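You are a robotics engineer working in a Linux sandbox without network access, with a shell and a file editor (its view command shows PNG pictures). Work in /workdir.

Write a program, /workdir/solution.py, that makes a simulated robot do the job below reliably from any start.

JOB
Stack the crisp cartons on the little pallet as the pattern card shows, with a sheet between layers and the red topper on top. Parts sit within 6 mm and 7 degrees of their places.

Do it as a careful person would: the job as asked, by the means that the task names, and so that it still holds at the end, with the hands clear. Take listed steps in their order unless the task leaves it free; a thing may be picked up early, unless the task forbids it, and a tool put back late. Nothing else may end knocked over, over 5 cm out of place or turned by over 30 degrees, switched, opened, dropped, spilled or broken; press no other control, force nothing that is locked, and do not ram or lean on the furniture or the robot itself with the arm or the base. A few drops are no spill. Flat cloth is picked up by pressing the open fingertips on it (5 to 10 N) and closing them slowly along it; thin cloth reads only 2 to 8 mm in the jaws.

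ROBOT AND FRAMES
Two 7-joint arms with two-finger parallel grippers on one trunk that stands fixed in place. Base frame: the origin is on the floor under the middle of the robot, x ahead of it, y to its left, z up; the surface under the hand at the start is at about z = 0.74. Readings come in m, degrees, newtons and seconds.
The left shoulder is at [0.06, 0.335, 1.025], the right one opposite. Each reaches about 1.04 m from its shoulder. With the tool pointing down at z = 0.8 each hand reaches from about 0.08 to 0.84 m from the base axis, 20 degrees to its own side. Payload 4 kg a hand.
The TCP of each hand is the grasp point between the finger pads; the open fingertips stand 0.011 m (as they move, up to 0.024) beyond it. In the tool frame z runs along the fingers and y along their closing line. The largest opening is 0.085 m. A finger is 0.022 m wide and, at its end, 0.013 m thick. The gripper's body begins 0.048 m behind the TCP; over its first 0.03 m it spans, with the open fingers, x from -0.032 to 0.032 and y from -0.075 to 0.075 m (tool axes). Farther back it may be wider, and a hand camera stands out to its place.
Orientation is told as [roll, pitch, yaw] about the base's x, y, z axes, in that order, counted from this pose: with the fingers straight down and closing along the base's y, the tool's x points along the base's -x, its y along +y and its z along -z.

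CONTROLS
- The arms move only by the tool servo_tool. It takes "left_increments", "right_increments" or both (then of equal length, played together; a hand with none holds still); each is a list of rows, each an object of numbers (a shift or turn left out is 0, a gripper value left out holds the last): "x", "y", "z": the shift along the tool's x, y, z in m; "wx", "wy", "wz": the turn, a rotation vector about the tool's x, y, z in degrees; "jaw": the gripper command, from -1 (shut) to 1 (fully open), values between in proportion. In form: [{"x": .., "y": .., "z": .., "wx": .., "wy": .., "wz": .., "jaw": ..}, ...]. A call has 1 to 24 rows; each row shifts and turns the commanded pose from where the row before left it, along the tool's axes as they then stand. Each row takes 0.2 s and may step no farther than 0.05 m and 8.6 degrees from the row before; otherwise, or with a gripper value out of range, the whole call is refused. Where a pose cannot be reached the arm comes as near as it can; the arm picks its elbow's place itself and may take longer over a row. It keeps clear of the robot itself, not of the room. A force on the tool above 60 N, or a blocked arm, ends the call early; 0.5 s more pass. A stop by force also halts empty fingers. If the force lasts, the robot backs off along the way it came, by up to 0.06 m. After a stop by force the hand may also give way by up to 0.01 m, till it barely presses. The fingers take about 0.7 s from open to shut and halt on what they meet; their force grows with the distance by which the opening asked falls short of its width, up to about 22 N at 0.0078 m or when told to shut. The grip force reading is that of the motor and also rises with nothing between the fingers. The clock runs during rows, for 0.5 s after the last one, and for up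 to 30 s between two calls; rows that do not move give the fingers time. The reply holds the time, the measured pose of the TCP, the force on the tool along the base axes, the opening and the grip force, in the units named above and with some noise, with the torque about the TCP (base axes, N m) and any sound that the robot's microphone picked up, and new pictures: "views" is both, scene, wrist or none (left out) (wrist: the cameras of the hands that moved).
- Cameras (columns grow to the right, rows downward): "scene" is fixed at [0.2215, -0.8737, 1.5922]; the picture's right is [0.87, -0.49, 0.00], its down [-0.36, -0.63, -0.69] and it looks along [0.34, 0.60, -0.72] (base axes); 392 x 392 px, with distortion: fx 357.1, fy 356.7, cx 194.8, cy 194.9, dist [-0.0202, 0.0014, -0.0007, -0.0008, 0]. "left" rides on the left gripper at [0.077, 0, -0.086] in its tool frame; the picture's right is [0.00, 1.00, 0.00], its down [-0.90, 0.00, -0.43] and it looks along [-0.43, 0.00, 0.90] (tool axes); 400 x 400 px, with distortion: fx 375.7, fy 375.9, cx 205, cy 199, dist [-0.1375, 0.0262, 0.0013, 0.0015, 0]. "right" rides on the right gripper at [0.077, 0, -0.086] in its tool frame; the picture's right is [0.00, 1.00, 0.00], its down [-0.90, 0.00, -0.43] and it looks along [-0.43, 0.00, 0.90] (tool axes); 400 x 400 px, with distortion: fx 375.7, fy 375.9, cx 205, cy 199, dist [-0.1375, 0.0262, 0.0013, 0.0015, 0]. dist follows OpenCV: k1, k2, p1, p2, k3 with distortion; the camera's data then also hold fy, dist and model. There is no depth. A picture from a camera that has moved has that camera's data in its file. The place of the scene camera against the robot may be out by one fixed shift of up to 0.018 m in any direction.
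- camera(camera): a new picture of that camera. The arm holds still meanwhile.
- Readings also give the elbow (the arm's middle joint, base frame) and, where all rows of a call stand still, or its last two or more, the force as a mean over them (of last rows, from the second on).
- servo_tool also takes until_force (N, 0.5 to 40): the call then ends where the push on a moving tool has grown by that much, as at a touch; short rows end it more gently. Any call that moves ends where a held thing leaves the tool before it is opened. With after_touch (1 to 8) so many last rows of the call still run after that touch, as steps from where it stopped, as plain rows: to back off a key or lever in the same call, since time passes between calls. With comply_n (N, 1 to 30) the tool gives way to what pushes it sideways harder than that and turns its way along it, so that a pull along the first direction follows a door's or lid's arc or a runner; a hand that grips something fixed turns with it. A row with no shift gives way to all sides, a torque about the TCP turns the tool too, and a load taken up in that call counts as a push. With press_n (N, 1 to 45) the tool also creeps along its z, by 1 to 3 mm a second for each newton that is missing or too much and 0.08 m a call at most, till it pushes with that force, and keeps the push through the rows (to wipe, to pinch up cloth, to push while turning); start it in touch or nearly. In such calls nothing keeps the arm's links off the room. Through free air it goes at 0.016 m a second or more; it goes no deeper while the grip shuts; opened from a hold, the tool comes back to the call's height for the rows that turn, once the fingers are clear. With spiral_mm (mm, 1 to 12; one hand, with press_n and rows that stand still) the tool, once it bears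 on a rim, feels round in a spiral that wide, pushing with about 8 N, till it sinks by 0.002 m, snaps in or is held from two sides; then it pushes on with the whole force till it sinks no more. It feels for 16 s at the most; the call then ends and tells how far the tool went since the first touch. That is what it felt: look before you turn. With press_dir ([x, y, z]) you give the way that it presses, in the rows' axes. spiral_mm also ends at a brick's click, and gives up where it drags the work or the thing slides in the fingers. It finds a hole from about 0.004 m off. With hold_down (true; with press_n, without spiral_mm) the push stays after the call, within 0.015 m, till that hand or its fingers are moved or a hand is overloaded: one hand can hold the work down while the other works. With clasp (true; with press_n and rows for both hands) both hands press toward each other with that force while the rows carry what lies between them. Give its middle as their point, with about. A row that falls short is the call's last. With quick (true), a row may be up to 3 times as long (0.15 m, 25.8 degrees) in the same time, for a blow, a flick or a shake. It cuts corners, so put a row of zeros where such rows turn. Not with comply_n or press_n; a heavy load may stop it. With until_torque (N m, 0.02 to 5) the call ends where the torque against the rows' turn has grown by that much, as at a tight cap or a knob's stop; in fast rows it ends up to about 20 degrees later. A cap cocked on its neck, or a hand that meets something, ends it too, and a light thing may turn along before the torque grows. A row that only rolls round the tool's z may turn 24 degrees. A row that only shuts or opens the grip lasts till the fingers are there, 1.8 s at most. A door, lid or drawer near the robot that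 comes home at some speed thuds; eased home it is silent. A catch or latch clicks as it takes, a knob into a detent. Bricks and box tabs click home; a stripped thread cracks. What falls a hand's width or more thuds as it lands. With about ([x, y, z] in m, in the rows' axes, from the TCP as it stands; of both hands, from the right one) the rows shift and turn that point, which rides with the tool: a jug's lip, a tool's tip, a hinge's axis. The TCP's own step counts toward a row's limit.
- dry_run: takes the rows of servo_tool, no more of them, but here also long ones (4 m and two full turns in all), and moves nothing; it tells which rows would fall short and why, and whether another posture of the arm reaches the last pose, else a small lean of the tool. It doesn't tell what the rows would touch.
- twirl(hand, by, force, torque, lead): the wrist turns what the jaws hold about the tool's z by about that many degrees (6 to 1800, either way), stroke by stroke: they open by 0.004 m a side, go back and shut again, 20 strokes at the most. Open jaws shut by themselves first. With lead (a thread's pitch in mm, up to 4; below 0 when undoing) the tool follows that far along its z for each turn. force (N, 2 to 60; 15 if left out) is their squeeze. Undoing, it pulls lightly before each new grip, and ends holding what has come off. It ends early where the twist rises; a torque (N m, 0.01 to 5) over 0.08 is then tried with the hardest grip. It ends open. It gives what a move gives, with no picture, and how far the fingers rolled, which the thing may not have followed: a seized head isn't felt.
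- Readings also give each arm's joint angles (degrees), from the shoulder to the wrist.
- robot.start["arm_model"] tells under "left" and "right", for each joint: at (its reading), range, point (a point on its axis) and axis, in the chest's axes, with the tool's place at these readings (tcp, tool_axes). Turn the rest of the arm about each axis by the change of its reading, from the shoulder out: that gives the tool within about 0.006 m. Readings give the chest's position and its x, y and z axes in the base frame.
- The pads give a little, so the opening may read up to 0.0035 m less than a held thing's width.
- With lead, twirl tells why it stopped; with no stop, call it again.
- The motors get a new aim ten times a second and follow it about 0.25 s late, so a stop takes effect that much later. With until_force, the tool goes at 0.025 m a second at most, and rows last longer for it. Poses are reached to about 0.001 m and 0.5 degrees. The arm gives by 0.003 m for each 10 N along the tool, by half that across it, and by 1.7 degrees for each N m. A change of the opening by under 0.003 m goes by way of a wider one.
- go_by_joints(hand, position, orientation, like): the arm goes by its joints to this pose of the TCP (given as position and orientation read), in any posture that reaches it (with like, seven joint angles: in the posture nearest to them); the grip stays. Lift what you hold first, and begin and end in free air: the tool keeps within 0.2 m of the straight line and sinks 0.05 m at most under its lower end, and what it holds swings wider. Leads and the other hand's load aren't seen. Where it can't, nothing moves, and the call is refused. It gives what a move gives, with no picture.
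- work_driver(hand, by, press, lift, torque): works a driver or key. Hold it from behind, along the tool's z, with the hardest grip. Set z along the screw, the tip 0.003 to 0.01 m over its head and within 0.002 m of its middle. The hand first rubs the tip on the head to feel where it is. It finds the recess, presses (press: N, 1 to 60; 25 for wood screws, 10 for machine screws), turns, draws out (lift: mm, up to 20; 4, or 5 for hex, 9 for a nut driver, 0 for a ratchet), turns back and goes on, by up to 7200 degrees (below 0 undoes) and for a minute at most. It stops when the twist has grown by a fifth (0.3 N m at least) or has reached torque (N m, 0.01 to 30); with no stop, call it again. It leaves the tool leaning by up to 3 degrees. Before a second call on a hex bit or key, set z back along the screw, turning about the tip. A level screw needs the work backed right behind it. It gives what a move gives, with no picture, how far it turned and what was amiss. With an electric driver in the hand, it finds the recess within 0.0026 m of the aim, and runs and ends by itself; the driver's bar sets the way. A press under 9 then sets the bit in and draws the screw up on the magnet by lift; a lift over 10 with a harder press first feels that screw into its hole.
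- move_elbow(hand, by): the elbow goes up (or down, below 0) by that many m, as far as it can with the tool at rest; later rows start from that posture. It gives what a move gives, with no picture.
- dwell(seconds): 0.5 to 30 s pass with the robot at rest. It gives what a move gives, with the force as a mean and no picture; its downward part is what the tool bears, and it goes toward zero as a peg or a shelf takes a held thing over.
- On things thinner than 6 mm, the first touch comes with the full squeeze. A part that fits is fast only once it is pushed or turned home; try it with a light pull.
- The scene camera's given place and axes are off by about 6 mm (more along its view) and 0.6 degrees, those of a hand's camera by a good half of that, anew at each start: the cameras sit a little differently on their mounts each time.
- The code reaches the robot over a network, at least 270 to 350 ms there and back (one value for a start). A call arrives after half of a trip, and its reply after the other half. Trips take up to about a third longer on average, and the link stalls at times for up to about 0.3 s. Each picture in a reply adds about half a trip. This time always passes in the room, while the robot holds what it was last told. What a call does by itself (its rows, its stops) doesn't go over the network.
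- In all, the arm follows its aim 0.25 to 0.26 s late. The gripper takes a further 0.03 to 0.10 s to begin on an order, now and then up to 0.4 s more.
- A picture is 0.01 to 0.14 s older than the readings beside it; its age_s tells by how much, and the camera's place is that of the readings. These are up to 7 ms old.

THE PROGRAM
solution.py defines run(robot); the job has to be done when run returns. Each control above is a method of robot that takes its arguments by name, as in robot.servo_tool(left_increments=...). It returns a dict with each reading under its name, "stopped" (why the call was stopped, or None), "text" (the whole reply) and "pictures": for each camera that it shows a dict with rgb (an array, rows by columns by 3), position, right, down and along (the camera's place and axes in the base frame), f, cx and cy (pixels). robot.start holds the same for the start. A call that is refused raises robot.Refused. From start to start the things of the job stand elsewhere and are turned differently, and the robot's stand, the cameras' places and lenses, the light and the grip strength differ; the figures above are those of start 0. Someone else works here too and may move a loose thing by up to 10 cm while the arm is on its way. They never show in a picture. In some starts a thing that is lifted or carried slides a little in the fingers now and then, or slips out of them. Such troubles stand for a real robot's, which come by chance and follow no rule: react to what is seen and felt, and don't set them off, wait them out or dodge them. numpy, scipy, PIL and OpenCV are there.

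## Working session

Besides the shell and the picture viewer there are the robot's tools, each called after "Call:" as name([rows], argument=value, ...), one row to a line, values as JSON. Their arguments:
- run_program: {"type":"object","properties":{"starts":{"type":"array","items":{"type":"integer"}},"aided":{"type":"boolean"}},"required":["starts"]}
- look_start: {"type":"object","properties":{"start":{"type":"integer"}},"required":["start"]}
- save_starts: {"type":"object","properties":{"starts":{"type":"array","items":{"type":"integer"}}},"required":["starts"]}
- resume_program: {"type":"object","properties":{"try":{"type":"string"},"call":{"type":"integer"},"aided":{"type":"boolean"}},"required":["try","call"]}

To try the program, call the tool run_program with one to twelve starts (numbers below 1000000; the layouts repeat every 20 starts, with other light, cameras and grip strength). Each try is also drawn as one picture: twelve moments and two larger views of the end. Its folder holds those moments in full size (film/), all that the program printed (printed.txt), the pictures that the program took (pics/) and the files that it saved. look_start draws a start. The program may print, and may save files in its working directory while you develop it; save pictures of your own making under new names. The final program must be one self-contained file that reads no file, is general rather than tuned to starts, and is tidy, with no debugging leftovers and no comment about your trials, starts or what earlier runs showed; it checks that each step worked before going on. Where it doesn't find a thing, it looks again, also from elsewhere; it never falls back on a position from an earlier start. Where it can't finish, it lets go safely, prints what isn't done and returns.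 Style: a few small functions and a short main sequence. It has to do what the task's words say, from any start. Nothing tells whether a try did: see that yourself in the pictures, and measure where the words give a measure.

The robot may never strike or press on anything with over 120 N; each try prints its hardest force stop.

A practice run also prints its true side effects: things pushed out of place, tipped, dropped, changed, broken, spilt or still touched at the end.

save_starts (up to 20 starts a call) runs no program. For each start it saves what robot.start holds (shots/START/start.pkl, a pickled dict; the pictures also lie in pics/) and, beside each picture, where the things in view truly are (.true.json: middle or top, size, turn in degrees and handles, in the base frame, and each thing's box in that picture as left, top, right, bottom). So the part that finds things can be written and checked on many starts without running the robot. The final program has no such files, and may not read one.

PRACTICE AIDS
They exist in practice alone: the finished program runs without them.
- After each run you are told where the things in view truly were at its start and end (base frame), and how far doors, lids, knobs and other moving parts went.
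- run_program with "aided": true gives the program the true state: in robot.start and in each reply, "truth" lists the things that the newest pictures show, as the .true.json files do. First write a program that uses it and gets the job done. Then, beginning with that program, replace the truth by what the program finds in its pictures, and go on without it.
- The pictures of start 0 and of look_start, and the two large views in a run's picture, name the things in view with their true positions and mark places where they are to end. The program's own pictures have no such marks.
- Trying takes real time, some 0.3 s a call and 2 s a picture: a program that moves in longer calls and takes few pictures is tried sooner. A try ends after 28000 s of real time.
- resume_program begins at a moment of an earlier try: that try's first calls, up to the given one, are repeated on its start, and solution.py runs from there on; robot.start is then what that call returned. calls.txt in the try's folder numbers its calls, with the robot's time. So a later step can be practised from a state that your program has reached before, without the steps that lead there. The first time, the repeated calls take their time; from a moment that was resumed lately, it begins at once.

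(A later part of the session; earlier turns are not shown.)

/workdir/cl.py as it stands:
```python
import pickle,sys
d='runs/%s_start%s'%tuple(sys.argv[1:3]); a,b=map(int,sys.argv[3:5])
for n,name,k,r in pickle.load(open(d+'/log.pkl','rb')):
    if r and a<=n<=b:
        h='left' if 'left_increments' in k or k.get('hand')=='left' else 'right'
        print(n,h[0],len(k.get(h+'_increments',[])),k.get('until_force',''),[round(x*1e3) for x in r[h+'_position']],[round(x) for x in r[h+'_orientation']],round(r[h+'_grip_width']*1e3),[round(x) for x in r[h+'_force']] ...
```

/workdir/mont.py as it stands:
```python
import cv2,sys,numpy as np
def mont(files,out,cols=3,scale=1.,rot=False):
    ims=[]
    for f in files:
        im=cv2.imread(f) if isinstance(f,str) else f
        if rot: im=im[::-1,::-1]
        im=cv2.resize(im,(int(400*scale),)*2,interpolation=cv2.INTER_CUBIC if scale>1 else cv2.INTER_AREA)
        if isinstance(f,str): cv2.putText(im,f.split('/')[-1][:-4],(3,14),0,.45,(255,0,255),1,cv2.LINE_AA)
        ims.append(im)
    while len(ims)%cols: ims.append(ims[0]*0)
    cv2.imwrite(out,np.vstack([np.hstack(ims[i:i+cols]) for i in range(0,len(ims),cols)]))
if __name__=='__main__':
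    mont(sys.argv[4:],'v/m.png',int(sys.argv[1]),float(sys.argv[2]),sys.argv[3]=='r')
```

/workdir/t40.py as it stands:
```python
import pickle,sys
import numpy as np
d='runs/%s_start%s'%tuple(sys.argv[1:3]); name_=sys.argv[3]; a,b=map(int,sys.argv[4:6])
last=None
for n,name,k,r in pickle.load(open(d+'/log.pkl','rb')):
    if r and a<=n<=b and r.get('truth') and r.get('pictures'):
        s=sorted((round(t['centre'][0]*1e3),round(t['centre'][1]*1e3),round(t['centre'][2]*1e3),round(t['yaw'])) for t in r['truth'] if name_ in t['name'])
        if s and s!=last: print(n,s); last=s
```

```bash
cd /workdir; cat src/d_job.py
```

```text
# ---------------------------------------------------------------- the bench

STOCK = {"pallet": 1, **dict.fromkeys(COLOURS, 4), "sheet": 2, "topper": 1}
# The share of its edges that the pictures must bear out for a new find.
FOUND = {"sheet": 0.63, "topper": 0.6, "pallet": 0.7, **dict.fromkeys(COLOURS, 0.7)}
# Places of the TCP (x, y, yaw) from which the hands look over the bench.
LOOKOUTS = {"right": ((0.50, -0.13, -20), (0.55, -0.15, -90), (0.55, -0.42, -90), (0.48, -0.50, -180),
                      (0.50, -0.20, -180), (0.42, -0.55, -270), (0.58, -0.33, -270)),
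            "left": ((0.45, 0.00, 90), (0.58, 0.15, 90), (0.55, 0.26, 180),
                     (0.48, 0.05, 180), (0.41, 0.32, 270), (0.57, 0.15, 270))}


class Unfinished(Exception):
    """The job can't go on."""


class Bench:
    """The two arms and what is known about the things."""

    def __init__(self, robot):
        self.right, self.left = self.arms = Arm(robot, "right"), Arm(robot, "left")
        self.built, self.loose = [], []
        self.level = TABLE

    @property
    def things(self):
        return self.built + self.loose

    def of(self, kind):
        return [thing for thing in self.loose if thing.kind == kind]

    def park(self, arm):
        if np.linalg.norm((arm.tool - arm.home)[:3, 3]) > 0.05:
            try:
                arm.move(*arm.route(arm.home, self.things))
            finally:
                arm.unwind()

    def travel(self, arm, goal):
        """Brings the hand to the goal, or as near over it as is clear."""
        self.park(self.left if arm is self.right else self.right)
        arm.move(*arm.route(goal, [thing for thing in self.things if thing is not arm.load]))

    def look_from(self, arm, x, y, z, yaw):
        self.travel(arm, frame(x, y, z, yaw=yaw) @ FINGERS_DOWN)
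        return arm.look()

    def look_over(self, attempt):
        views = []
        for arm in self.arms:
            arm.set_fingers(OPEN)
            step = attempt * np.array([-0.015, 0.05 * arm.sign, 0.02, 15 * arm.sign])
            views += [self.look_from(arm, *(x, y, 1.10, yaw) + step) for x, y, yaw in LOOKOUTS[arm.side]]
        return views

    def look_closely(self, arm, x, y, z):
        arm.set_fingers(OPEN)
        return [self.look_from(arm, x, y - 0.04 * side, z + 0.17, 90 * side) for side in (-1, 1)]

    def rough_finds(self, kind, views, count):
        """Guesses at where things of this kind are, on the table or on the stack."""
        if kind == "pallet":
            return guesses(kind, frame(z=TABLE + PALLET_HEIGHT), TABLE + PALLET_HEIGHT, views, [], count)
        if kind == "sheet":
            standing, lying = frame(z=TABLE + 0.085, roll=90), frame(z=self.level + SHEET[2] / 2)
            return (guesses(kind, standing, TABLE + 0.125, views, self.things, count + 1)
                    + guesses(kind, lying, self.level + SHEET[2], views, self.things, 1))
        found = []
        for floor in {TABLE, max(TABLE, self.level - SKIRT * (kind == "topper"))}:
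            if kind == "topper":
                plates = guesses(kind, frame(z=floor), floor + TOPPER_PLATE, views, self.things, 1)
                found += [Thing(kind, plate.pose @ frame(yaw=yaw)) for plate in plates for yaw in (0, 90)]
            else:
                found += guesses(kind, frame(z=floor + CARTON[2] / 2), floor + CARTON[2], views, self.things, count)
        return found

    def missing(self):
        return {kind: count - sum(thing.kind == kind for thing in self.things)
                for kind, count in STOCK.items() if sum(thing.kind == kind for thing in self.things) < count}

    def has_room_for(self, find):
        """Whether a new find is clear of the known things, and not within the stack."""
        buried = (self.built and np.abs(find.place - self.built[0].place)[:2].max() < 0.085
                  and find.edges()[:, 2].max() < self.level)
        return not buried and not any(overlap(thing, find) for thing in self.things)

    def update(self, views):
        """Keeps the loose things that the pictures bear out, and finds the missing ones."""
        things = self.things
        self.loose = [thing for thing in self.loose if still_there(thing, views, things)]
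        for kind, count in self.missing().items():
            finds = [(locate(find, views, [thing for thing in self.things if not overlap(thing, find)]), find)
                     for find in self.rough_finds(kind, views, count + 2)]
            if self.built and sum(share > 0.88 and self.has_room_for(find) for share, find in finds) < count:
                finds += [(share - 0.1, find) for share, find in strays(kind, views[-13:], self.things, 4)]
            for share, find in sorted(finds, key=lambda pair: -pair[0]):
                if kind in self.missing() and share > FOUND[kind] and self.has_room_for(find):
                    face_up(find, views, self.things)
                    self.loose.append(find)

    def first_look(self):
        """Finds the things and, with the surest of them, the error of the cameras' mounts."""
        for arm in self.arms:
            arm.unwind()
        views = self.look_over(0)
        cameras = [arm.camera for arm in self.arms]
        for _ in range(3):
            cartons = [find for colour in COLOURS for find in self.rough_finds(colour, views, 4)]
            for camera in cameras:
                aim(camera, cartons, views)
        self.loose = cartons
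        fit(cartons, views, reaches=(6, 6, 5, 5, 4, 4, 3, 2, 2), cameras=cameras)
        self.survey(views)
        if not self.of("pallet"):
            raise Unfinished("the pallet wasn't found")
        pallet = self.of("pallet")[0]
        views += self.look_closely(self.left, *pallet.place + (0, 0.25, 0.02))
        views += self.look_closely(self.right, *pallet.place)
        sure = [thing for thing in self.loose if thing.kind in ("pallet", *COLOURS)]
        fit(sure, views, [thing for thing in self.loose if thing not in sure], (4, 3, 2, 2, 2), cameras=cameras)
        self.update(views)
        self.settle_level([pallet], pallet.place[2])
        if "sheet" not in self.missing():
            x, y, _ = np.mean([sheet.place for sheet in self.of("sheet")], axis=0)
            self.built.append(Thing("rack", frame(x, y, TABLE, yaw=angles(self.of("sheet")[0].pose)[2])))
        return frame(*pallet.place, yaw=angles(pallet.pose)[2] % 180 - 90)

    def survey(self, views=None):
        """Looks over the whole bench, and again from elsewhere while something is missing."""
        views = views or self.look_over(0)
        self.update(views)
        for attempt in (1, 2):
            if self.missing():
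                views += self.look_over(attempt)
                self.update(views)

    def settle_level(self, things, top):
        self.built += things
        self.loose = [thing for thing in self.loose if thing not in things]
        self.level = top


def overlap(one, other):
    core = other.place + (other.edges() - other.place) * (0.85 if other.kind in COLOURS else 1)
    return np.linalg.norm(one.place - other.place) < 0.03 or np.mean(distance(core, one.boxes()) < -0.003) > 0.05


# ---------------------------------------------------------------- handling

SEATED = 0.6    # the misfit up to which a part counts as in its place


def misfit(thing, place):
    """How far the thing is from its place, as a share of what is allowed."""
    error = inv(place) @ thing.pose
    period = 90 if thing.kind == "sheet" else 180
    turns = (angles(error) + (180, 180, period / 2)) % (360, 360, period) - (180, 180, period / 2)
    return max(np.linalg.norm(error[:3, 3]) / 0.006, np.abs(turns).max() / 7)


def centred(grip, meant):
    """The grip as the fingers make it: they leave only shifts and a turn in their own plane."""
    error = inv(meant) @ grip
    return meant @ frame(x=error[0, 3], z=error[2, 3], pitch=angles(error)[1])


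def squeezed(kind, width):
    """The opening to ask for. A harder grip dents a carton; in a softer one the fingers don't come to rest."""
    return max(width, 0.05) - 0.0036 if kind in COLOURS else max(0, width - 0.006)


def pick_up(bench, plan):
    arm, thing, expected = plan.arm, plan.thing, plan.thing.pose
    thing.tried.append(plan.grip)
    bench.travel(arm, backed(grip_tool(thing, plan.grip), HOVER))
    arm.set_fingers(OPEN)
    if not still_there(thing, [arm.look()], bench.things) or misfit(thing, expected) > 1.5:
        raise Mishap(f"the {thing.kind} part isn't where it was")
    arm.set_fingers(plan.opening)
    tool = grip_tool(thing, plan.grip)
    arm.settle(backed(tool, HOVER), backed(tool, 0.04))
    if arm.feel(tool, 4) > 0.005:
        arm.move(backed(arm.tool, HOVER))
        raise Mishap(f"the fingers landed on something at the {thing.kind} part")
    arm.set_fingers(squeezed(thing.kind, plan.grip.width))
    arm.grip = centred(inv(thing.pose) @ arm.tool, plan.grip.pose)
    arm.taken = arm.look(), arm.tool @ inv(arm.grip)
    if not arm.holds or not sits_well(plan, bench.things):
        let_go(arm, plan.opening)
        raise Mishap(f"the {thing.kind} part wasn't gripped as meant")
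    arm.load = thing


def sits_well(plan, things):
    """Whether the opening and the picture show the thing in the fingers about as it should be."""
    thing, (view, pose) = plan.thing, plan.arm.taken
    if thing.kind == "sheet" or has_fallen(thing):
        return True
    seen, others = Thing(thing.kind, pose), [other for other in things if other is not thing]
    share = locate(seen, [view], others, gripped, (0.04, 0.002, 0.006, 0.03))
    return (share > 0.35 and abs((inv(pose) @ seen.pose)[0, 3]) < 0.007
            and plan.arm.opening < plan.grip.width + 0.005)


def check_grip(arm):
    """Sees how the load sits in the fingers now; it may have slid."""
    view, thing = arm.look(), arm.load
    seen = Thing(thing.kind, thing.pose)
    follow, least = (follow_slide, 0.85) if thing.kind in COLOURS else (follow_edges, 0.7)
    if follow(seen, *arm.taken, view) < least:
        raise Mishap(f"the {thing.kind} part has slid far in the fingers")
    arm.grip = centred(inv(seen.pose) @ arm.tool, arm.grip)
    thing.pose = arm.tool @ inv(arm.grip)


def let_go(arm, opening):
    arm.load = None
    arm.set_fingers(opening)
    arm.move(backed(arm.tool, HOVER + 0.01))


def lower(arm, place, rim):
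    """Lowers the load till it stands; where it meets a rim, tries a little to each side."""
    for x, y in ((0, 0), (1, 1), (-1, -1), (1, -1), (-1, 1)):
        goal = shifted(place, 0.002 * x, 0.002 * y)
        check_grip(arm)
        arm.settle(shifted(goal @ arm.grip, z=rim + 0.006))
        if arm.feel(shifted(goal @ arm.grip, z=-0.025), 2.5) < 0.031:
            return
        arm.move(shifted(goal @ arm.grip, z=rim + 0.012))
    raise Mishap(f"the {arm.load.kind} part doesn't go down into its place")


def release(bench, plan):
    """Lets go of the thing and sees that it stays there."""
    arm, thing = plan.arm, plan.thing
    let_go(arm, plan.grip.width + RELEASE)
    thing.pose = plan.place
    arm.set_fingers(OPEN)
    if not still_there(thing, [arm.look()], bench.things):
        raise Mishap(f"the {thing.kind} part isn't where it was set down")


def put_on_stack(bench, plan):
    arm, thing, place = plan.arm, plan.thing, plan.place
    rim = SKIRT * (thing.kind == "topper")
    bench.travel(arm, shifted(place @ arm.grip, z=rim + 0.03))
    check_grip(arm)
    if place_room(plan, arm.grip, bench.things) < 0:
        raise Mishap(f"the {thing.kind} part has slid too far to be set down here")
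    arm.settle(shifted(place @ arm.grip, z=thing.place[2] - place[2, 3]))
    if arm.feel(shifted(place @ arm.grip, z=rim + 0.012), 3) > 0.005:
        raise Mishap(f"the {thing.kind} part landed on something")
    lower(arm, place, rim)
    release(bench, plan)


def put_on_table(bench, plan):
    arm, tool = plan.arm, plan.place @ plan.arm.grip
    bench.travel(arm, shifted(tool, z=0.03))
    arm.settle(shifted(tool, z=plan.thing.place[2] - plan.place[2, 3]))
    if not 0 < arm.feel(shifted(tool, z=-0.025), 2.5) < 0.025 + SAG:
        raise Mishap(f"the {plan.thing.kind} part doesn't come down on the table")
    release(bench, plan)


def carry(put, bench, plan):
    """Brings a thing to its place; if it can't be set down there, back to where it was."""
    origin = plan.thing.pose
    pick_up(bench, plan)
    try:
        put(bench, plan)
        plan.thing.tried = []
    finally:
        if plan.arm.load:
            put_on_table(bench, plan._replace(place=origin))


def stack(bench, plan):
    carry(put_on_stack, bench, plan)


def set_aside(bench, plan):
    carry(put_on_table, bench, plan)


def push(bench, arm, opening, start, end):
    """Comes down beside a thing and pushes it, with the flank of the fingers."""
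    bench.travel(arm, shifted(start, z=0.05))
    arm.set_fingers(opening)
    arm.settle(shifted(start, z=max(0.02, TABLE + 0.095 - start[2, 3])))
    if arm.feel(start, 2) < 0.003:
        arm.feel(end, 3)
        back = (start - end)[:3, 3]
        arm.move(shifted(arm.tool, *0.008 * back / np.linalg.norm(back)))
    arm.move(shifted(arm.tool, z=0.05))


def shove(bench, plan):
    push(bench, plan.arm, plan.opening, grip_tool(plan.thing, plan.grip), plan.place @ plan.grip.pose)
    plan.thing.pose = plan.place
    if not still_there(plan.thing, bench.look_closely(plan.arm, *plan.thing.place + (0, 0, 0.05)), bench.things):
        raise Mishap(f"the {plan.thing.kind} part isn't where it was pushed to")


def find_on_stack(bench, sheet):
    views = bench.look_closely(bench.right, *bench.built[0].place[:2], bench.level)
    if locate(sheet, views, bench.things, spread=(0.04, 0.04, 0.5)) < FOUND["sheet"]:
        raise Mishap("the sheet isn't on the stack")


def lay_sheet(bench, plan):
    """Lays a sheet on the stack, far edge first, and draws the finger from under the near one."""
    arm, sheet, normal = plan.arm, plan.thing, plan.thing.pose[:3, 2]
    x, y, _ = bench.built[0].place
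    pick_up(bench, plan)
    lifted = shifted(arm.tool, *0.055 * (normal * normal[2] + (0, 0, 1)))
    if stands_up(plan.thing):
        arm.move(lifted, shifted(lifted, *(x + 0.13, y - 0.04, 1.09) - lifted[:3, 3]))
    else:
        arm.move(lifted)
    tool = plan.place @ arm.grip
    bench.travel(arm, tool)
    arm.settle(shifted(tool, z=0.025))
    arm.feel(tool, 2)
    arm.load = None
    arm.set_fingers(OPEN)
    arm.feel(shifted(arm.tool, z=-0.025), 3)
    arm.move(shifted(arm.tool, y=-0.05), shifted(arm.tool, y=-0.06, z=0.10))
    sheet.pose = shifted(bench.built[0].pose, y=-0.025, z=bench.level + SHEET[2] / 2 - bench.built[0].place[2])
    find_on_stack(bench, sheet)


def square_sheet(bench, sheet, place):
    """Pushes the edge that sticks out most till it is flush with the cartons."""
    arm = bench.right
    sides = [frame(*place[:3, 3], yaw=angles(place)[2] + yaw) for yaw in (0, 90, 180, 270)]
    out, side = max(((apply(inv(side), sheet.edges())[:, 0].max(), side) for side in sides), key=lambda pair: pair[0])
    start, flush = (side @ frame(x=edge + 0.011, z=fingertip(OPEN) - 0.008)
                    for edge in (out + 0.008, SHEET[0] / 2 + 0.001))
    turn = min((frame(yaw=yaw) @ FINGERS_DOWN for yaw in (0, 180)),
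               key=lambda turn: arm.strain(start @ turn) + (turn[0, 0] > 0) * 0.1)
    push(bench, arm, OPEN, start @ turn, flush @ turn)
    find_on_stack(bench, sheet)


def set_down(arm):
    """Lowers whatever the hand still holds onto what is under it, and lets go."""
    if arm.load:
        arm.feel(shifted(arm.tool, z=TABLE + 0.03 - arm.tool[2, 3]), 3)
        let_go(arm, OPEN)


def recover(bench):
    for arm in bench.arms:
        set_down(arm)
        bench.park(arm)
    bench.survey()


# ---------------------------------------------------------------- choosing the next move

UPRIGHT = [frame(z=TABLE + CARTON[2] / 2, yaw=yaw) for yaw in (0, 90, 180, 270)]
# On either end, with the top looking at the robot or to a side.
ON_END = [frame(z=TABLE + CARTON[0] / 2, pitch=90, yaw=yaw) @ frame(yaw=end)
          for yaw in (90, 180, 270) for end in (0, 180)]


def has_fallen(thing):
    return thing.kind in COLOURS and thing.pose[2, 2] < 0.995


def stands_up(sheet):
    return abs(sheet.pose[2, 2]) < 0.2


def first(options):
    return next(filter(None, options), None)


def stacking(bench, candidates, places):
    """The best way to fill the first of the places that leaves the others easy to reach."""
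    costs = np.array([[least_strain(bench.arms, thing, place) for place in places[1:]] for thing in candidates])
    picks = []
    for i, thing in enumerate(candidates):
        rest = np.delete(costs, i, axis=0)
        later = rest[linear_sum_assignment(rest)].sum()
        picks += [pick._replace(cost=pick.cost + later)
                  for pick in pickups(bench.arms, thing, grips(thing.kind, True), bench.things)]
    return best_plan(picks, [places[0], places[0] @ frame(yaw=180)], bench.things, stack)


def laying(bench, sheets, places):
    """The best way to bring the first sheet aslant over the stack, its far edge a little short of its place."""
    sheet = sheets[0]
    aslant = places[0] @ frame(0, SHEET[1] / 2 - 0.022, 0.006, roll=-25) @ frame(y=-SHEET[1] / 2)
    places = [aslant @ frame(roll=roll, yaw=yaw) for roll in (0, 180) for yaw in (0, 90, 180, 270)]
    choices = (pickups([bench.right], sheet, grips("sheet", plain), bench.things)
               for plain in (stands_up(sheet), False))
    return first(best_plan(picks, places, bench.things, lay_sheet) for picks in choices)


def moves_aside(bench, carton, lies):
    """Ways to stand the carton on free parts of the table, those nearest to the pallet first."""
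    x, y, _ = bench.built[0].place
    picks = pickups(bench.arms, carton, grips(carton.kind, False), bench.things)
    for aside, ahead, side in itertools.product(np.arange(0.2, 0.56, 0.05), np.arange(-0.06, 0.19, 0.06), (1, -1)):
        places = [shifted(lie, x + ahead, y + side * aside) for lie in lies]
        places = [place for place in places if thing_room(carton, place, bench.things) > 0.025]
        yield best_plan(picks, places, bench.things, set_aside)


def shoves(bench, carton):
    """Ways to push a carton that is hemmed in along its length."""
    for length, yaw in itertools.product((0.04, 0.07, 0.10), (0, 180)):
        ahead = frame(*carton.place[:2], TABLE + 0.063, yaw=angles(carton.pose)[2] + yaw)
        behind = [inv(carton.pose) @ ahead @ frame(x=-CARTON[0] / 2 - 0.017, yaw=turn) @ FINGERS_DOWN
                  for turn in (0, 180)]
        place = shifted(carton.pose, *length * ahead[:3, 0])
        x, y, _ = place[:3, 3] - bench.built[0].place
        if carton.place[2] < TABLE + 0.036 and -0.13 < x < 0.23 and abs(y) < 0.56:
            picks = pickups(bench.arms, carton, [Grip(0, pose, 0.005, 0) for pose in behind], bench.things, [RELEASE])
            yield best_plan(picks, [place], bench.things, shove)


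def leading_to(goal, plans):
    """The first of these plans after which the goal can be planned."""
    for plan in itertools.islice(filter(None, plans), 6):
        before, plan.thing.pose = plan.thing.pose, plan.place
        possible, plan.thing.pose = goal(), before
        if possible:
            return plan
    return None


def righting(bench, carton):
    """A way to stand a fallen carton upright, or else on its end, from where that can be done."""
    def upright():
        return first(moves_aside(bench, carton, UPRIGHT))
    return upright() or leading_to(upright, moves_aside(bench, carton, ON_END))


def making_room(bench, goal, spots):
    """A move of a carton near these spots after which the goal can be planned."""
    def nearness(thing):
        return np.linalg.norm(thing.place - spots, axis=1).min()
    cartons = sorted((thing for thing in bench.loose if thing.kind in COLOURS and nearness(thing) < 0.16), key=nearness)
    return (first(leading_to(goal, moves_aside(bench, carton, UPRIGHT)) for carton in cartons)
            or first(leading_to(goal, shoves(bench, carton)) for carton in cartons))


def next_move(bench, candidates, places):
    """Rights a fallen carton, or else brings a part to the first of the places; makes room if need be."""
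    goals = [(partial(righting, bench, thing), [thing.place]) for thing in bench.loose if has_fallen(thing)]
    standing = [thing for thing in candidates if not has_fallen(thing)]
    bring = laying if candidates[0].kind == "sheet" else stacking
    goals.append((partial(bring, bench, standing, places), [places[0][:3, 3], *(thing.place for thing in standing)]))
    return first(goal() or making_room(bench, goal, spots) for goal, spots in goals)


# ---------------------------------------------------------------- the job

def pattern(pallet):
    """The levels of the stack from the bottom up: kind, places and the height of the top."""
    base = pallet
    for colour, hand in LAYERS:
        if base is not pallet:
            yield "sheet", [shifted(base, z=SHEET[2] / 2)], base[2, 3] + SHEET[2]
            base = shifted(base, z=SHEET[2])
        yield colour, [base @ frame(yaw=hand * yaw) @ frame(PINWHEEL[1], hand * PINWHEEL[0], CARTON[2] / 2, yaw=90)
                       for yaw in (0, 90, 180, 270)], base[2, 3] + CARTON[2]
        base = shifted(base, z=CARTON[2])
    yield "topper", [base @ frame(z=-SKIRT, yaw=90)], base[2, 3] - SKIRT + TOPPER_HEIGHT


def seated_at(bench, kind, places):
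    return [thing for thing in bench.of(kind) if min(misfit(thing, place) for place in places) < SEATED]


def next_step(bench, kind, places, top):
    """Brings one part of this level. Gives True once a look from above shows all in their places."""
    seated = seated_at(bench, kind, places)
    empty = [place for place in places if all(misfit(thing, place) >= SEATED for thing in seated)]
    candidates = [thing for thing in bench.of(kind) if thing not in seated]
    if not empty:
        views = bench.look_closely(bench.right, *bench.built[0].place[:2], top - 0.02)
        if not all(still_there(thing, views, bench.things) for thing in seated):
            raise Mishap(f"a {kind} part isn't where it was set down")
        return seated_at(bench, kind, places) == seated
    if not candidates:
        raise Mishap(f"a {kind} part wasn't found")
    candidates.sort(key=lambda thing: np.linalg.norm(thing.place - empty[0][:3, 3]))
    if kind == "sheet" and abs(candidates[0].place[2] - empty[0][2, 3]) < 0.006 and candidates[0].pose[2, 2] > 0.99:
        square_sheet(bench, candidates[0], empty[0])
        return False
    plan = next_move(bench, candidates, empty)
    if not plan:
        raise Mishap(f"no way was found to bring a {kind} part")
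    plan.act(bench, plan)
    return False


def build_level(bench, kind, places, top):
    mishap = None
    for _ in range(len(places) + 16):
        try:
            if mishap:
                print("Looking again:", mishap)
                recover(bench)
            mishap = None
            if next_step(bench, kind, places, top):
                return bench.settle_level(seated_at(bench, kind, places), top)
        except Mishap as trouble:
            mishap = trouble
    raise Unfinished(f"the {kind} level and all above it; {mishap or 'it stays out of place'}")


def run(robot):
    bench = Bench(robot)
    try:
        for level in pattern(bench.first_look()):
            build_level(bench, *level)
        print("The stack is complete.")
    except (Unfinished, Mishap, robot.Refused) as reason:
        print("Not done:", reason)
    for arm in bench.arms:
        with suppress(Mishap, robot.Refused):
            set_down(arm)
            bench.park(arm)
```

```bash
cd /workdir; cat src/c_motion.py
```

```text
# ---------------------------------------------------------------- moving

WRIST = 0.31              # from the TCP back to the middle of the wrist
UPPER_ARM, FOREARM = 0.4208, 0.3143
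REACH = (0.255, 0.730)    # of the wrist from the shoulder
MARGIN = 0.025            # kept round everything on the way
SAG = 0.03                # kept under a load besides
HOVER = 0.06              # over a grip, for a last look
OPEN = 0.085
POSTURE = (-40, 19, -5, 77, 2, 84, 66)    # the joints of a parked arm


class Mishap(Exception):
    """A step didn't work; the job may go on after another look."""


@lru_cache(maxsize=None)
def hand_points(opening):
    return box_edges(hand_shape(opening), 0.008)[0]


def headroom(points, things, margin):
    """How far these points have to rise to pass over the things and over any stray carton."""
    floor = np.full(len(points), TABLE + CARTON[2])
    for at, half in boxes_of(things):
        top = at[2, 3] + np.abs(at[2, :3]) @ half
        if top > floor.min() + 0.002:
            over = distance(points * (1, 1, 0) + (0, 0, at[2, 3]), [(at, half)]) < margin
            floor[over] = np.maximum(floor[over], top)
    return np.max(floor + margin - points[:, 2])


def rows_through(tools):
    """Rows for servo_tool that lead from the first of these poses straight through the others."""
    rows = []
    for last, tool in zip(tools, tools[1:]):
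        step = inv(last) @ tool
        turn = Rotation.from_matrix(step[:3, :3]).as_rotvec(degrees=True)
        count = int(max(np.linalg.norm(step[:3, 3]) / 0.04, np.linalg.norm(turn) / 8.4)) + 1
        for i in range(count):
            shift = Rotation.from_rotvec(-turn * i / count, degrees=True).apply(step[:3, 3])
            rows.append(dict(zip(("x", "y", "z", "wx", "wy", "wz"), (np.r_[shift, turn] / count).tolist())))
    return rows


class Arm:
    def __init__(self, robot, side):
        self.robot, self.side, self.reading = robot, side, robot.start
        self.sign = 1 if side == "left" else -1
        self.shoulder = np.array([0.06, 0.335 * self.sign, 1.025])
        self.home = frame(0.42, 0.60 * self.sign, 1.08, yaw=150 * self.sign) @ FINGERS_DOWN
        self.camera = Camera(apply(inv(self.tool), robot.start["pictures"][side]["position"]))
        self.asked = OPEN   # the opening last asked for
        self.load = None    # the thing in the fingers
        self.grip = None    # the tool's pose in that thing's frame
        self.taken = None   # the hand's picture of the thing as it was gripped, and its pose then

    @property
    def tool(self):
        position, orientation = (self.reading[f"{self.side}_{name}"] for name in ("position", "orientation"))
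        return frame(*position, *orientation) @ FINGERS_DOWN

    @property
    def opening(self):
        return self.reading[f"{self.side}_grip_width"]

    @property
    def holds(self):
        return self.opening > self.asked + 0.0012

    def bearing(self, tool):
        """The wrist's place from the shoulder, and how far the last joint is wound up (0 to 360)."""
        wrist = apply(tool, (0, 0, -WRIST)) - self.shoulder
        heading = np.degrees(np.arctan2(wrist[1], wrist[0]))
        return wrist, (self.sign * (angles(tool @ FINGERS_DOWN)[2] - heading) + 20) % 360 - 20, heading

    def wrist_joints(self, tool):
        """How far the wrist is bent and rolled at this pose, with the elbow up."""
        wrist = apply(tool, (0, 0, -WRIST)) - self.shoulder
        span = np.linalg.norm(wrist)
        ahead = wrist / span
        down = (ahead * ahead[2] - (0, 0, 1)) / np.hypot(*ahead[:2])
        angle = np.arccos((FOREARM ** 2 + span ** 2 - UPPER_ARM ** 2) / (2 * FOREARM * span))
        x, y, z = (np.cos(angle) * ahead + np.sin(angle) * down) @ tool[:3, :3]
        return np.degrees([np.arctan2(np.hypot(x, y), z), abs(np.arctan2(y, x))])

    def strain(self, tool):
        """0 for a pose that is easy to work at, more near the arm's limits, infinite beyond them."""
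        tilt = np.degrees(np.arccos(np.clip(-tool[2, 2], -1, 1)))
        if tilt > 75 or tool[0, 2] < -0.45:
            return np.inf
        wrist, wind, _ = self.bearing(tool)
        low, high = np.linalg.norm(wrist), np.linalg.norm(wrist + (0, 0, CARTON[2] + MARGIN + SAG))
        at_other_arm = wrist[0] < 0 or np.hypot(wrist[0], wrist[1] + 2 * self.shoulder[1]) < 0.2
        if low < REACH[0] or max(low, high) > REACH[1] or abs(wind - 180) > 145 or at_other_arm:
            return np.inf
        bend, roll = self.wrist_joints(tool)
        if bend > 106 or roll > 150:
            return np.inf
        stretch = max(0, high - 0.67) + max(0, 0.29 - np.hypot(*wrist[:2]))
        return stretch / 0.04 + (roll / 155) ** 6 + (tilt / 24) ** 2

    def outline(self, tool, sag):
        """Points on the hand, and on the load as low as it may come by sliding."""
        points = apply(tool, hand_points(round(self.opening, 3)))
        if self.load:
            points = np.vstack([points, apply(shifted(tool @ inv(self.grip), z=-sag), EDGES[self.load.kind][0])])
        return points

    def within_reach(self, tool):
        """The pose, drawn toward the shoulder if the arm is too short for it."""
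        x, y, z = apply(tool, (0, 0, -WRIST)) - self.shoulder
        excess = max(0, 1 - np.sqrt((REACH[1] ** 2 - z * z) / (x * x + y * y)))
        return shifted(tool, -excess * x, -excess * y)

    def swing(self, goal):
        """Poses that lead round the shoulder to the goal."""
        ends = []
        for tool in (self.tool, goal):
            x, y, _ = tool[:3, 3] - self.shoulder
            _, wind, heading = self.bearing(tool)
            ends.append(np.r_[np.hypot(x, y), np.arctan2(y, x), tool[2, 3],
                              angles(tool @ FINGERS_DOWN)[:2], heading + self.sign * wind])
        count = int(max(np.linalg.norm((goal - self.tool)[:3, 3]) / 0.028,
                        np.linalg.norm((ends[1] - ends[0])[3:]) / 8)) + 2
        line, done = np.linspace(*ends, count), np.linspace(0, 1, count)[:, None]
        haste = max(1, abs(ends[1][5] - ends[0][5]) / 90)    # a long turn is made with the fingers down
        line[:, 3:5] = sum(end[3:5] * np.maximum(1 - haste * way, 0) for end, way in zip(ends, (done, 1 - done)))
        return [frame(*self.shoulder[:2] + radius * np.array([np.cos(swing), np.sin(swing)]), *rest) @ FINGERS_DOWN
                for radius, swing, *rest in line]

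    def raised(self, tools, things, caution):
        """These poses, just high enough to clear everything, after a lift straight up."""
        needed = [tool[2, 3] + max(0, headroom(self.outline(tool, caution * SAG), things, caution * MARGIN))
                  for tool in tools]
        apart = np.abs(np.arange(len(tools)) - np.arange(len(tools))[:, None])
        heights = (needed - 0.025 * np.maximum(apart - 1, 0)).max(1)
        tools = [self.within_reach(shifted(tool, z=height - tool[2, 3])) for tool, height in zip(tools, heights)]
        return [shifted(self.tool, z=min(0.08, heights[0] - self.tool[2, 3])), *tools]

    def route(self, goal, things):
        """The way to the goal, with as much to spare as the wrist allows."""
        routes = [self.raised(self.swing(goal), things, caution) for caution in (1, 0.5, 0.2)]
        return min(routes, key=lambda tools: max(self.wrist_joints(tool)[0] for tool in tools[1:]) > 115)

    def play(self, rows, **options):
        """Runs the rows; gives why they were stopped, if they were."""
        for first in range(0, len(rows), 24):
            self.reading = self.robot.servo_tool(**{f"{self.side}_increments": rows[first:first + 24]}, **options)
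            if self.load:
                self.load.pose = self.tool @ inv(self.grip)
                if not self.holds:
                    lost, self.load = self.load, None
                    lost.pose = frame(z=-1)
                    raise Mishap(f"the {lost.kind} part left the fingers")
            if self.reading["stopped"]:
                return self.reading["stopped"]
        return None

    def move(self, *tools):
        for first in range(0, len(tools), 22):
            leg = tools[first:first + 22]
            if self.play(rows_through([self.tool, *leg])):
                raise Mishap("the hand met something on its way")
            if np.linalg.norm((leg[-1] - self.tool)[:3, 3]) > 0.03:
                raise Mishap("the hand doesn't reach its way")

    def settle(self, *tools):
        for _ in range(4):
            self.move(*tools)
            tools, error = tools[-1:], inv(tools[-1]) @ self.tool
            if np.linalg.norm(error[:3, 3]) < 0.0007 and np.abs(angles(error)).max() < 0.5:
                return
        if np.linalg.norm(error[:3, 3]) > 0.003:
            raise Mishap("the hand doesn't reach its place")

    def feel(self, tool, force):
        """Goes slowly to this pose or to a touch; gives the distance that a touch has left."""
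        for legs in range(int(np.linalg.norm((tool - self.tool)[:3, 3]) / 0.04) + 1, 0, -1):
            goal = shifted(tool, *(self.tool - tool)[:3, 3] * (legs - 1) / legs)
            if self.play(rows_through([self.tool, goal]), until_force=force):
                return np.linalg.norm((tool - self.tool)[:3, 3])
        return 0

    def unwind(self):
        """Goes home by the joints, high over the bench, if the arm is in an unusual posture."""
        if np.abs(np.subtract(self.reading[f"{self.side}_joint angles"], POSTURE)).max() > 60:
            with suppress(Mishap, self.robot.Refused):
                self.move(shifted(self.tool, z=max(0, 1.12 - self.tool[2, 3])))
                self.reading = self.robot.go_by_joints(
                    hand=self.side, position=(self.home[:3, 3] + (0, 0, 0.04)).tolist(),
                    orientation=angles(self.home @ FINGERS_DOWN).tolist(), like=list(POSTURE))

    def set_fingers(self, opening):
        self.asked = opening
        if abs(opening - self.opening) > 0.001:
            self.play([{"jaw": 2 * opening / OPEN - 1}, {"x": 0}])

    def look(self):
        self.play([{"x": 0}] * 2, views="wrist")
        return View(self.reading["pictures"][self.side], self.camera, self.tool, self.opening)


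# ---------------------------------------------------------------- planning

DEPTH = 0.010      # of the TCP under the top of what it grips
RELEASE = 0.010    # how much wider than a thing the fingers open to let it go
PLAYS = (0.005, 0.008, 0.012, 0.017, 0.025, 0.05)    # how much wider they may come to grip it
SHIFTS = (0, 0.014, 0.028, 0.040, 0.055, 0.072)      # of a grip from the middle of a thing

# The tool's pose in the thing's frame, and the angle by which the fingers may come askew.
Grip = namedtuple("Grip", "cost pose width slant")
Plan = namedtuple("Plan", "cost arm thing grip opening place act", defaults=(None, None))


@lru_cache(maxsize=None)
def grips(kind, plain):
    """The ways to grip such a thing; plain ones come from its top, near its middle."""
    middle, size = SHAPES[kind][-1]
    shifts, leans = (SHIFTS[:2], (0, 25)) if plain else (SHIFTS, (0, 25, 45))
    slants = (0, 20, 40) if kind == "sheet" and not plain else (0,)
    choices = [np.union1d(values, np.negative(values)) for values in (shifts, leans, slants)]
    found = []
    for turn in Rotation.create_group("O").as_matrix().round():
        side = frame(*middle)
        side[:3, :3] = turn
        length, width, height = np.abs(size @ turn)
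        if width < 0.07 and (turn[2, 2] > 0 or kind == "sheet" or not plain):
            found += [Grip(abs(shift) / 0.02 + abs(slant) / 8,
                           side @ frame(x=shift, z=height / 2 - DEPTH, pitch=lean) @ FINGERS_DOWN, width, slant)
                      for shift, lean, slant in itertools.product(*choices) if abs(shift) < length / 2 - 0.005]
    return found


def grip_tool(thing, grip):
    return thing.pose @ grip.pose @ frame(roll=grip.slant) if grip.slant else thing.pose @ grip.pose


def around(point, things):
    return [thing for thing in things if np.linalg.norm((thing.place - point)[:2]) < 0.26]


def hand_room(tool, opening, things):
    """The least distance of the hand from the things and the table."""
    near, points = around(apply(tool, (0, 0, -0.08)), things), apply(tool, hand_points(round(opening, 3)))
    edges = np.vstack([np.zeros((1, 3))] + [thing.edges() for thing in near])
    return min(points[:, 2].min() - TABLE, distance(points, boxes_of(near)).min(),
               distance(edges, boxes_at(tool, hand_shape(opening))).min())


def thing_room(thing, place, things):
    """The least distance of the thing, at this place, from what stands beside it."""
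    edges = Thing(thing.kind, place).edges()
    floor = edges[:, 2].min() + SKIRT * (thing.kind == "topper") + 0.005
    beside = [other for other in around(place[:3, 3], things) if other.edges()[:, 2].max() > floor]
    return distance(edges, boxes_of(beside, but=thing)).min()


def place_room(plan, grip, things):
    """The least room round the hand and the thing when it is set down."""
    others = [other for other in things if other is not plan.thing]
    return min(hand_room(plan.place @ grip, plan.grip.width + RELEASE, others),
               thing_room(plan.thing, plan.place, others) + 0.002)


def tightness(room):
    return np.inf if room < 0.0013 else max(0, 0.008 - room) / 0.003


def pickups(arms, thing, choices, things, plays=PLAYS):
    """Those of these grips that an arm reaches and has room for, as plans without a place."""
    found = []
    for grip in choices:
        tool = grip_tool(thing, grip)
        strains = {arm: arm.strain(tool) for arm in arms}
        if min(strains.values()) < np.inf:
            openings = [min(OPEN, grip.width + play) for play in plays]
            rooms = [min(hand_room(tool, opening, things), 0.012) for opening in openings]
            cost = grip.cost + tightness(max(rooms)) + 3 * sum(tried is grip for tried in thing.tried)
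            found += [Plan(cost + strain, arm, thing, grip, openings[np.argmax(rooms)])
                      for arm, strain in strains.items() if cost + strain < np.inf]
    return found


def best_plan(picks, places, things, act):
    """The cheapest way to go on from one of these pickups to one of these places."""
    options = [pick._replace(cost=pick.cost + pick.arm.strain(place @ pick.grip.pose), place=place, act=act)
               for pick in picks for place in places]
    best, least = None, np.inf
    for plan in sorted(options, key=lambda plan: plan.cost):
        if plan.cost < least:
            cost = plan.cost + tightness(place_room(plan, plan.grip.pose, things))
            if cost < least:
                best, least = plan._replace(cost=cost), cost
    return best


def least_strain(arms, thing, place):
    """A rough cost of bringing the thing to this place, by reach alone."""
    straight = [grip.pose for grip in grips(thing.kind, True) if grip.cost == 0 and grip.pose[2, 2] < -0.99]
    return min(6, *(sum(min(arm.strain(pose @ grip) for grip in straight) for pose in (thing.pose, place))
                    for arm in arms))
```

```bash
cd /workdir; export OMP_NUM_THREADS=1; python3 cl.py 035 3354 332 352; python3 t40.py 035 3354 sheet 298 380; cat pv.py; cat wrap.py
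```

```text
332 l 19  [418, 600, 1081] [0, 0, 150] 85 [0, 0, 0] J [-42, 19, -7, 77, 2, 84, 65]   
333 r 22  [569, -120, 926] [44, -35, -148] 85 [0, 0, 0] J [41, 65, -3, 43, 43, 110, 4]   
334 r 2  [554, -65, 911] [48, -38, -147] 85 [0, -1, -1] J [48, 74, -2, 29, 45, 118, 8]   
335 r 2  [554, -65, 911] [48, -38, -147] 85 [0, 0, 0] J [48, 74, -2, 29, 45, 118, 8]   
336 r 2  [554, -65, 911] [48, -38, -147] 53 [1, -1, -2] J [48, 74, -2, 29, 45, 118, 8]   
337 r 3  [555, -83, 822] [49, -38, -148] 53 [0, 0, 0] J [46, 78, -2, 36, 43, 109, 1]   
338 r 1 4 [559, -117, 801] [48, -38, -147] 53 [-1, 0, 1] J [44, 76, -2, 45, 43, 102, -3]   
339 r 2  [562, -117, 807] [51, -38, -148] 14 [3, 0, 7] J [45, 76, -1, 46, 44, 102, -3]   
340 r 2  [561, -117, 807] [51, -38, -148] 14 [3, -1, 7] J [45, 76, -1, 45, 44, 102, -3]   
341 r 3  [589, -120, 885] [48, -38, -147] 3 [0, 0, 0] J [42, 72, 0, 38, 44, 109, 7]   
342 r 24  [579, -130, 1049] [44, -35, -149] 3 [1, 0, 0] J [53, 67, 68, 28, -6, 118, 38]   right hand out of reach, approached as far as the arm can: row 6 (row 6: joint 6 at its end (1 is at the shoul
343 r 5  [602, -205, 1099] [8, -17, -138] 3 [0, 0, 0] J [25, 49, 22, 25, -1, 118, 34]   
344 r 1 3 [602, -205, 1061] [8, -17, -138] 3 [0, -1, 0] J [27, 47, 22, 36, 0, 109, 33]   
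345 r 1 3 [603, -205, 1025] [8, -17, -138] 3 [0, 0, 0] J [28, 47, 22, 44, 0, 102, 32]   
346 r 1 3 [603, -204, 988] [8, -17, -138] 3 [1, 1, 0] J [28, 47, 21, 49, 0, 96, 31]   
347 r 1 3 [603, -204, 952] [8, -16, -138] 3 [0, 0, 0] J [29, 48, 21, 55, 0, 89, 30]   
348 r 1 3 [604, -204, 924] [8, -16, -138] 3 [0, 0, 0] J [29, 49, 20, 58, 0, 86, 29] stopped in row 1 (right hand): the force  
349 r 2  [603, -204, 923] [8, -17, -138] 85 [0, -1, -1] J [29, 50, 20, 57, 0, 86, 29]   
350 r 2  [610, -184, 990] [8, -17, -138] 85 [0, 1, 0] J [29, 50, 20, 44, 0, 99, 29]   
351 r 19  [419, -601, 1080] [0, 0, -150] 85 [0, 0, 0] J [-21, 20, 24, 78, -8, 84, 74]   
352 r 20  [499, -128, 1099] [0, 0, -20] 85 [0, 0, 0] J [18, 24, -11, 66, 5, 90, 132]   
300 [(421, -210, 839, 180), (625, -190, 825, -90)]
305 [(421, -210, 839, 180), (558, -185, 801, -90)]
340 [(421, -210, 839, 180), (556, -184, 804, -93)]
353 [(421, -210, 839, 180), (555, -188, 798, -90)]
import json,glob,sys,cv2
import numpy as np
from mont import mont
d,a,b=sys.argv[1],int(sys.argv[2]),int(sys.argv[3]); zmax=float(sys.argv[4]) if len(sys.argv)>4 else 1.03
F=sorted(glob.glob(f'runs/{d}/pics/*.json'),key=lambda f:int(f.split('/')[-1].split('_')[0]))
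ims=[]
for f in F:
    n=int(f.split('/')[-1].split('_')[0]); j=json.load(open(f))
    if a<=n<=b and j['position'][2]<zmax:
        im=cv2.imread(f[:-4]+'png'); cv2.putText(im,'%s %.3f %.3f %.3f'%(f.split('/')[-1][:-5],*j['position']),(3,390),0,.5,(0,255,255),1); ims.append(im)
print(len(ims)); mont(ims,'v/m.png',5,1)


# ================================================================ development only
import pickle, time, warnings
warnings.simplefilter('ignore')
np.set_printoptions(precision=1, suppress=True, linewidth=200)
MAX_MISHAPS, MAX_CLOCK, VIEW_CAP = 5, 2200, 20
LOG, STATE = [], {"truth": [], "clock": 0, "n": 0, "t0": time.time()}


CHAOS, STOP = None, 'False'
RNG = None


def chaos(plan):
    STATE["drop"] = None
    if CHAOS is None:
        return False
    kind = plan.thing.kind
    count = STATE.setdefault("drops", [])
    if plan.act.__name__ != 'set_aside' and eval(CHAOS):
        count.append(kind)
        return True


class Spy:
    def __init__(self, robot):
        self.robot, self.start, self.Refused = robot, robot.start, robot.Refused

    def __getattr__(self, name):
        def call(**k):
            key = next((x for x in k if x.endswith("_increments")), None)
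            if STATE.get("drop") is not None and name == "servo_tool" and len(k[key]) > 2:
                rows = [dict(x) for x in k[key]]
                if STATE["drop"] < len(rows):
                    rows[STATE["drop"]]["jaw"] = min(1, 2 * (STATE["width"] + 0.022) / OPEN - 1)
                    rows = (rows + [{"x": 0}] * 3)[:min(23, STATE["drop"] + 3)]
                    k[key] = rows + [{"jaw": 2 * STATE["asked"] / OPEN - 1}]
                    say("  !! test drop in row", STATE["drop"])
                    STATE["drop"] = None
                else:
                    STATE["drop"] -= len(rows)
            r = getattr(self.robot, name)(**k)
            STATE["n"] += 1
            STATE["clock"] = r.get("clock", STATE["clock"])
            if r.get("pictures"):
                STATE["truth"] = r.get("truth", [])
            LOG.append((STATE["n"], name, k, r))
            side = "left" if "left_increments" in k or k.get("hand") == "left" else "right"
            if (r.get("stopped") and "as much as" not in r["stopped"]) or r.get("heard"):
                say("  !!", side, r.get("stopped"), r.get("heard"), r[side + "_position"], r[side + "_grip_width"])
            j = r.get(side + "_joint angles")
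            if name == "go_by_joints":
                say("  by joints", side, j)
            if j and STATE["n"] > STATE.get("warned", -99) + 20 and (j[1] < 0 or abs(j[0]) > 120 or abs(j[2]) > 150 or abs(j[6]) > 172 or j[3] > 143):
                STATE["warned"] = STATE["n"]
                say("  joints", side, j, r[side + "_position"])
            return r
        return call


def say(*a):
    LINES.append(" ".join(map(str, ("[%d %.0fs]" % (STATE["n"], STATE["clock"]), *a))))
    if str(a[0]).startswith(("Look", "Not", "The", "end", "  !!")):
        real_print(LINES[-1][:150])


LINES, real_print, print = [], print, say


def true_error(thing):
    def kind(t):
        w = t["name"].split()
        return w[0] if w[-1] == "carton" else w[-1]
    c = [t for t in STATE["truth"] if kind(t) == thing.kind]
    if not c:
        return None
    t = min(c, key=lambda t: np.linalg.norm(thing.place - t["centre"]))
    p = apply(thing.pose, (0, 0, {"topper": TOPPER_HEIGHT / 2, "pallet": -0.016}.get(thing.kind, 0)))
    per = 90 if thing.kind == "sheet" else 180
    return np.r_[(p - t["centre"]) * 1e3, (angles(thing.pose)[2] - t["yaw"] + per / 2) % per - per / 2, t["tilt"]]


def traced():
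    g = globals()
    real = dict(g)

    def locate_(thing, views, others, freedom=resting, **k):
        before = thing.pose
        share = real["locate"](thing, views, others, freedom, **k) if "spread" not in k or True else 0
        if len(views) <= 2:
            e = inv(before) @ thing.pose
            say("   locate", thing.kind, freedom.__name__, "%.2f" % share, "moved", e[:3, 3] * 1e3, angles(e), "err", true_error(thing))
            LOG.append((STATE["n"], "locate", dict(kind=thing.kind, before=before, after=thing.pose, share=share, free=freedom.__name__,
                        others=[(o.kind, o.pose) for o in others if o is not thing], n=len(views), mount=views[0].camera.mount, grey=views[0].camera.grey), None))
        return share
    g["locate"] = lambda thing, views, others, freedom=resting, spread=None: locate_(thing, views, others, freedom, **({"spread": spread} if spread else {}))

    def pick_up_(bench, plan):
        say("pick", plan.thing.kind, plan.arm.side, "cost %.1f" % plan.cost, plan.thing.place * 1e3, "->", plan.place[:3, 3] * 1e3, plan.act.__name__, "grip", plan.grip.cost, plan.grip.slant, angles(grip_tool(plan.thing, plan.grip) @ FINGERS_DOWN), angles(plan.place @ plan.grip.pose @ FINGERS_DOWN), plan.opening)
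        real["pick_up"](bench, plan)
        if chaos(plan):
            STATE["drop"] = int(RNG.integers(3, 8) if plan.thing.kind == "sheet" else RNG.integers(3, 15))
            STATE["width"], STATE["asked"] = plan.arm.opening, plan.arm.asked
        say("   held", plan.arm.opening, plan.arm.reading[plan.arm.side + "_gripper_force"])
    g["pick_up"] = pick_up_

    def let_go_(arm, opening):
        STATE["drop"] = None
        real["let_go"](arm, opening)
    g["let_go"] = let_go_

    def follow_(thing, then, pose_then, now):
        before = thing.pose
        alike = real["follow_slide"](thing, then, pose_then, now)
        e = inv(before) @ thing.pose
        say("   follow", thing.kind, "%.2f" % alike, "moved", e[:3, 3] * 1e3, angles(e), "err", true_error(thing))
        LOG.append((STATE["n"], "follow", dict(kind=thing.kind, before=before, after=thing.pose, then=pose_then, mount=now.camera.mount, grey=now.camera.grey), None))
        return alike
    g["follow_slide"] = follow_

    def shove_(bench, plan):
        say("shove", plan.thing.kind, plan.arm.side, plan.thing.place * 1e3, "->", plan.place[:3, 3] * 1e3)
        real["shove"](bench, plan)
    shove_.__name__ = "shove"
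    g["shove"] = shove_

    def move_(bench, candidates, places):
        t0 = time.time()
        LOG.append((STATE["n"], "state", dict(built=[(t.kind, t.pose) for t in bench.built], loose=[(t.kind, t.pose) for t in bench.loose], level=bench.level), None))
        plan = real["next_move"](bench, candidates, places)
        say("planned in %.0f s" % (time.time() - t0))
        return plan
    g["next_move"] = move_

    def sits_(plan, things):
        ok = real["sits_well"](plan, things)
        thing, pose = plan.thing, plan.arm.taken[1]
        say("   sits", thing.kind, ok, "err", true_error(Thing(thing.kind, pose)))
        return ok
    g["sits_well"] = sits_

    def recover_(bench):
        STATE["mishaps"] = STATE.get("mishaps", 0) + 1
        if STATE["mishaps"] > MAX_MISHAPS or STATE["clock"] > MAX_CLOCK:
            raise Unfinished("development cap")
        real["recover"](bench)
    g["recover"] = recover_

    update = Bench.update

    def update_(self, views):
        update(self, views)
        if self.missing() and len(views) > VIEW_CAP and self.built:
            raise Unfinished("development cap: %s" % self.missing())
        say("update: missing", self.missing(), " ".join("%s%d,%d,%d/%d%s" % (t.kind[0], *t.place * 1e3, angles(t.pose)[2], "" if t.pose[2, 2] > .999 else "T%d" % np.degrees(np.arccos(t.pose[2, 2]))) for t in self.loose) if self.missing() or self.built else "",
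            [(a.camera.mount[:3, 3] * 1e3, angles(a.camera.mount)) for a in self.arms] if not self.built else "")
    Bench.update = update_

    level = Bench.settle_level

    def level_(self, things, top):
        say("LEVEL done", things[0].kind, [true_error(t) for t in things], "real %.0f" % (time.time() - STATE["t0"]))
        level(self, things, top)
        if eval(STOP):
            raise Unfinished("development stop")
    Bench.settle_level = level_


real_run = run


def run(robot):
    global RNG, SEED
    SEED = int(robot.start['pictures']['scene']['rgb'].sum())
    RNG = np.random.default_rng(SEED)
    traced()
    try:
        real_run(Spy(robot))
    finally:
        pickle.dump(LOG, open("log.pkl", "wb"))
        open("full.txt", "w").write("\n".join(LINES))
        say("end, real %.0f" % (time.time() - STATE["t0"]))
```

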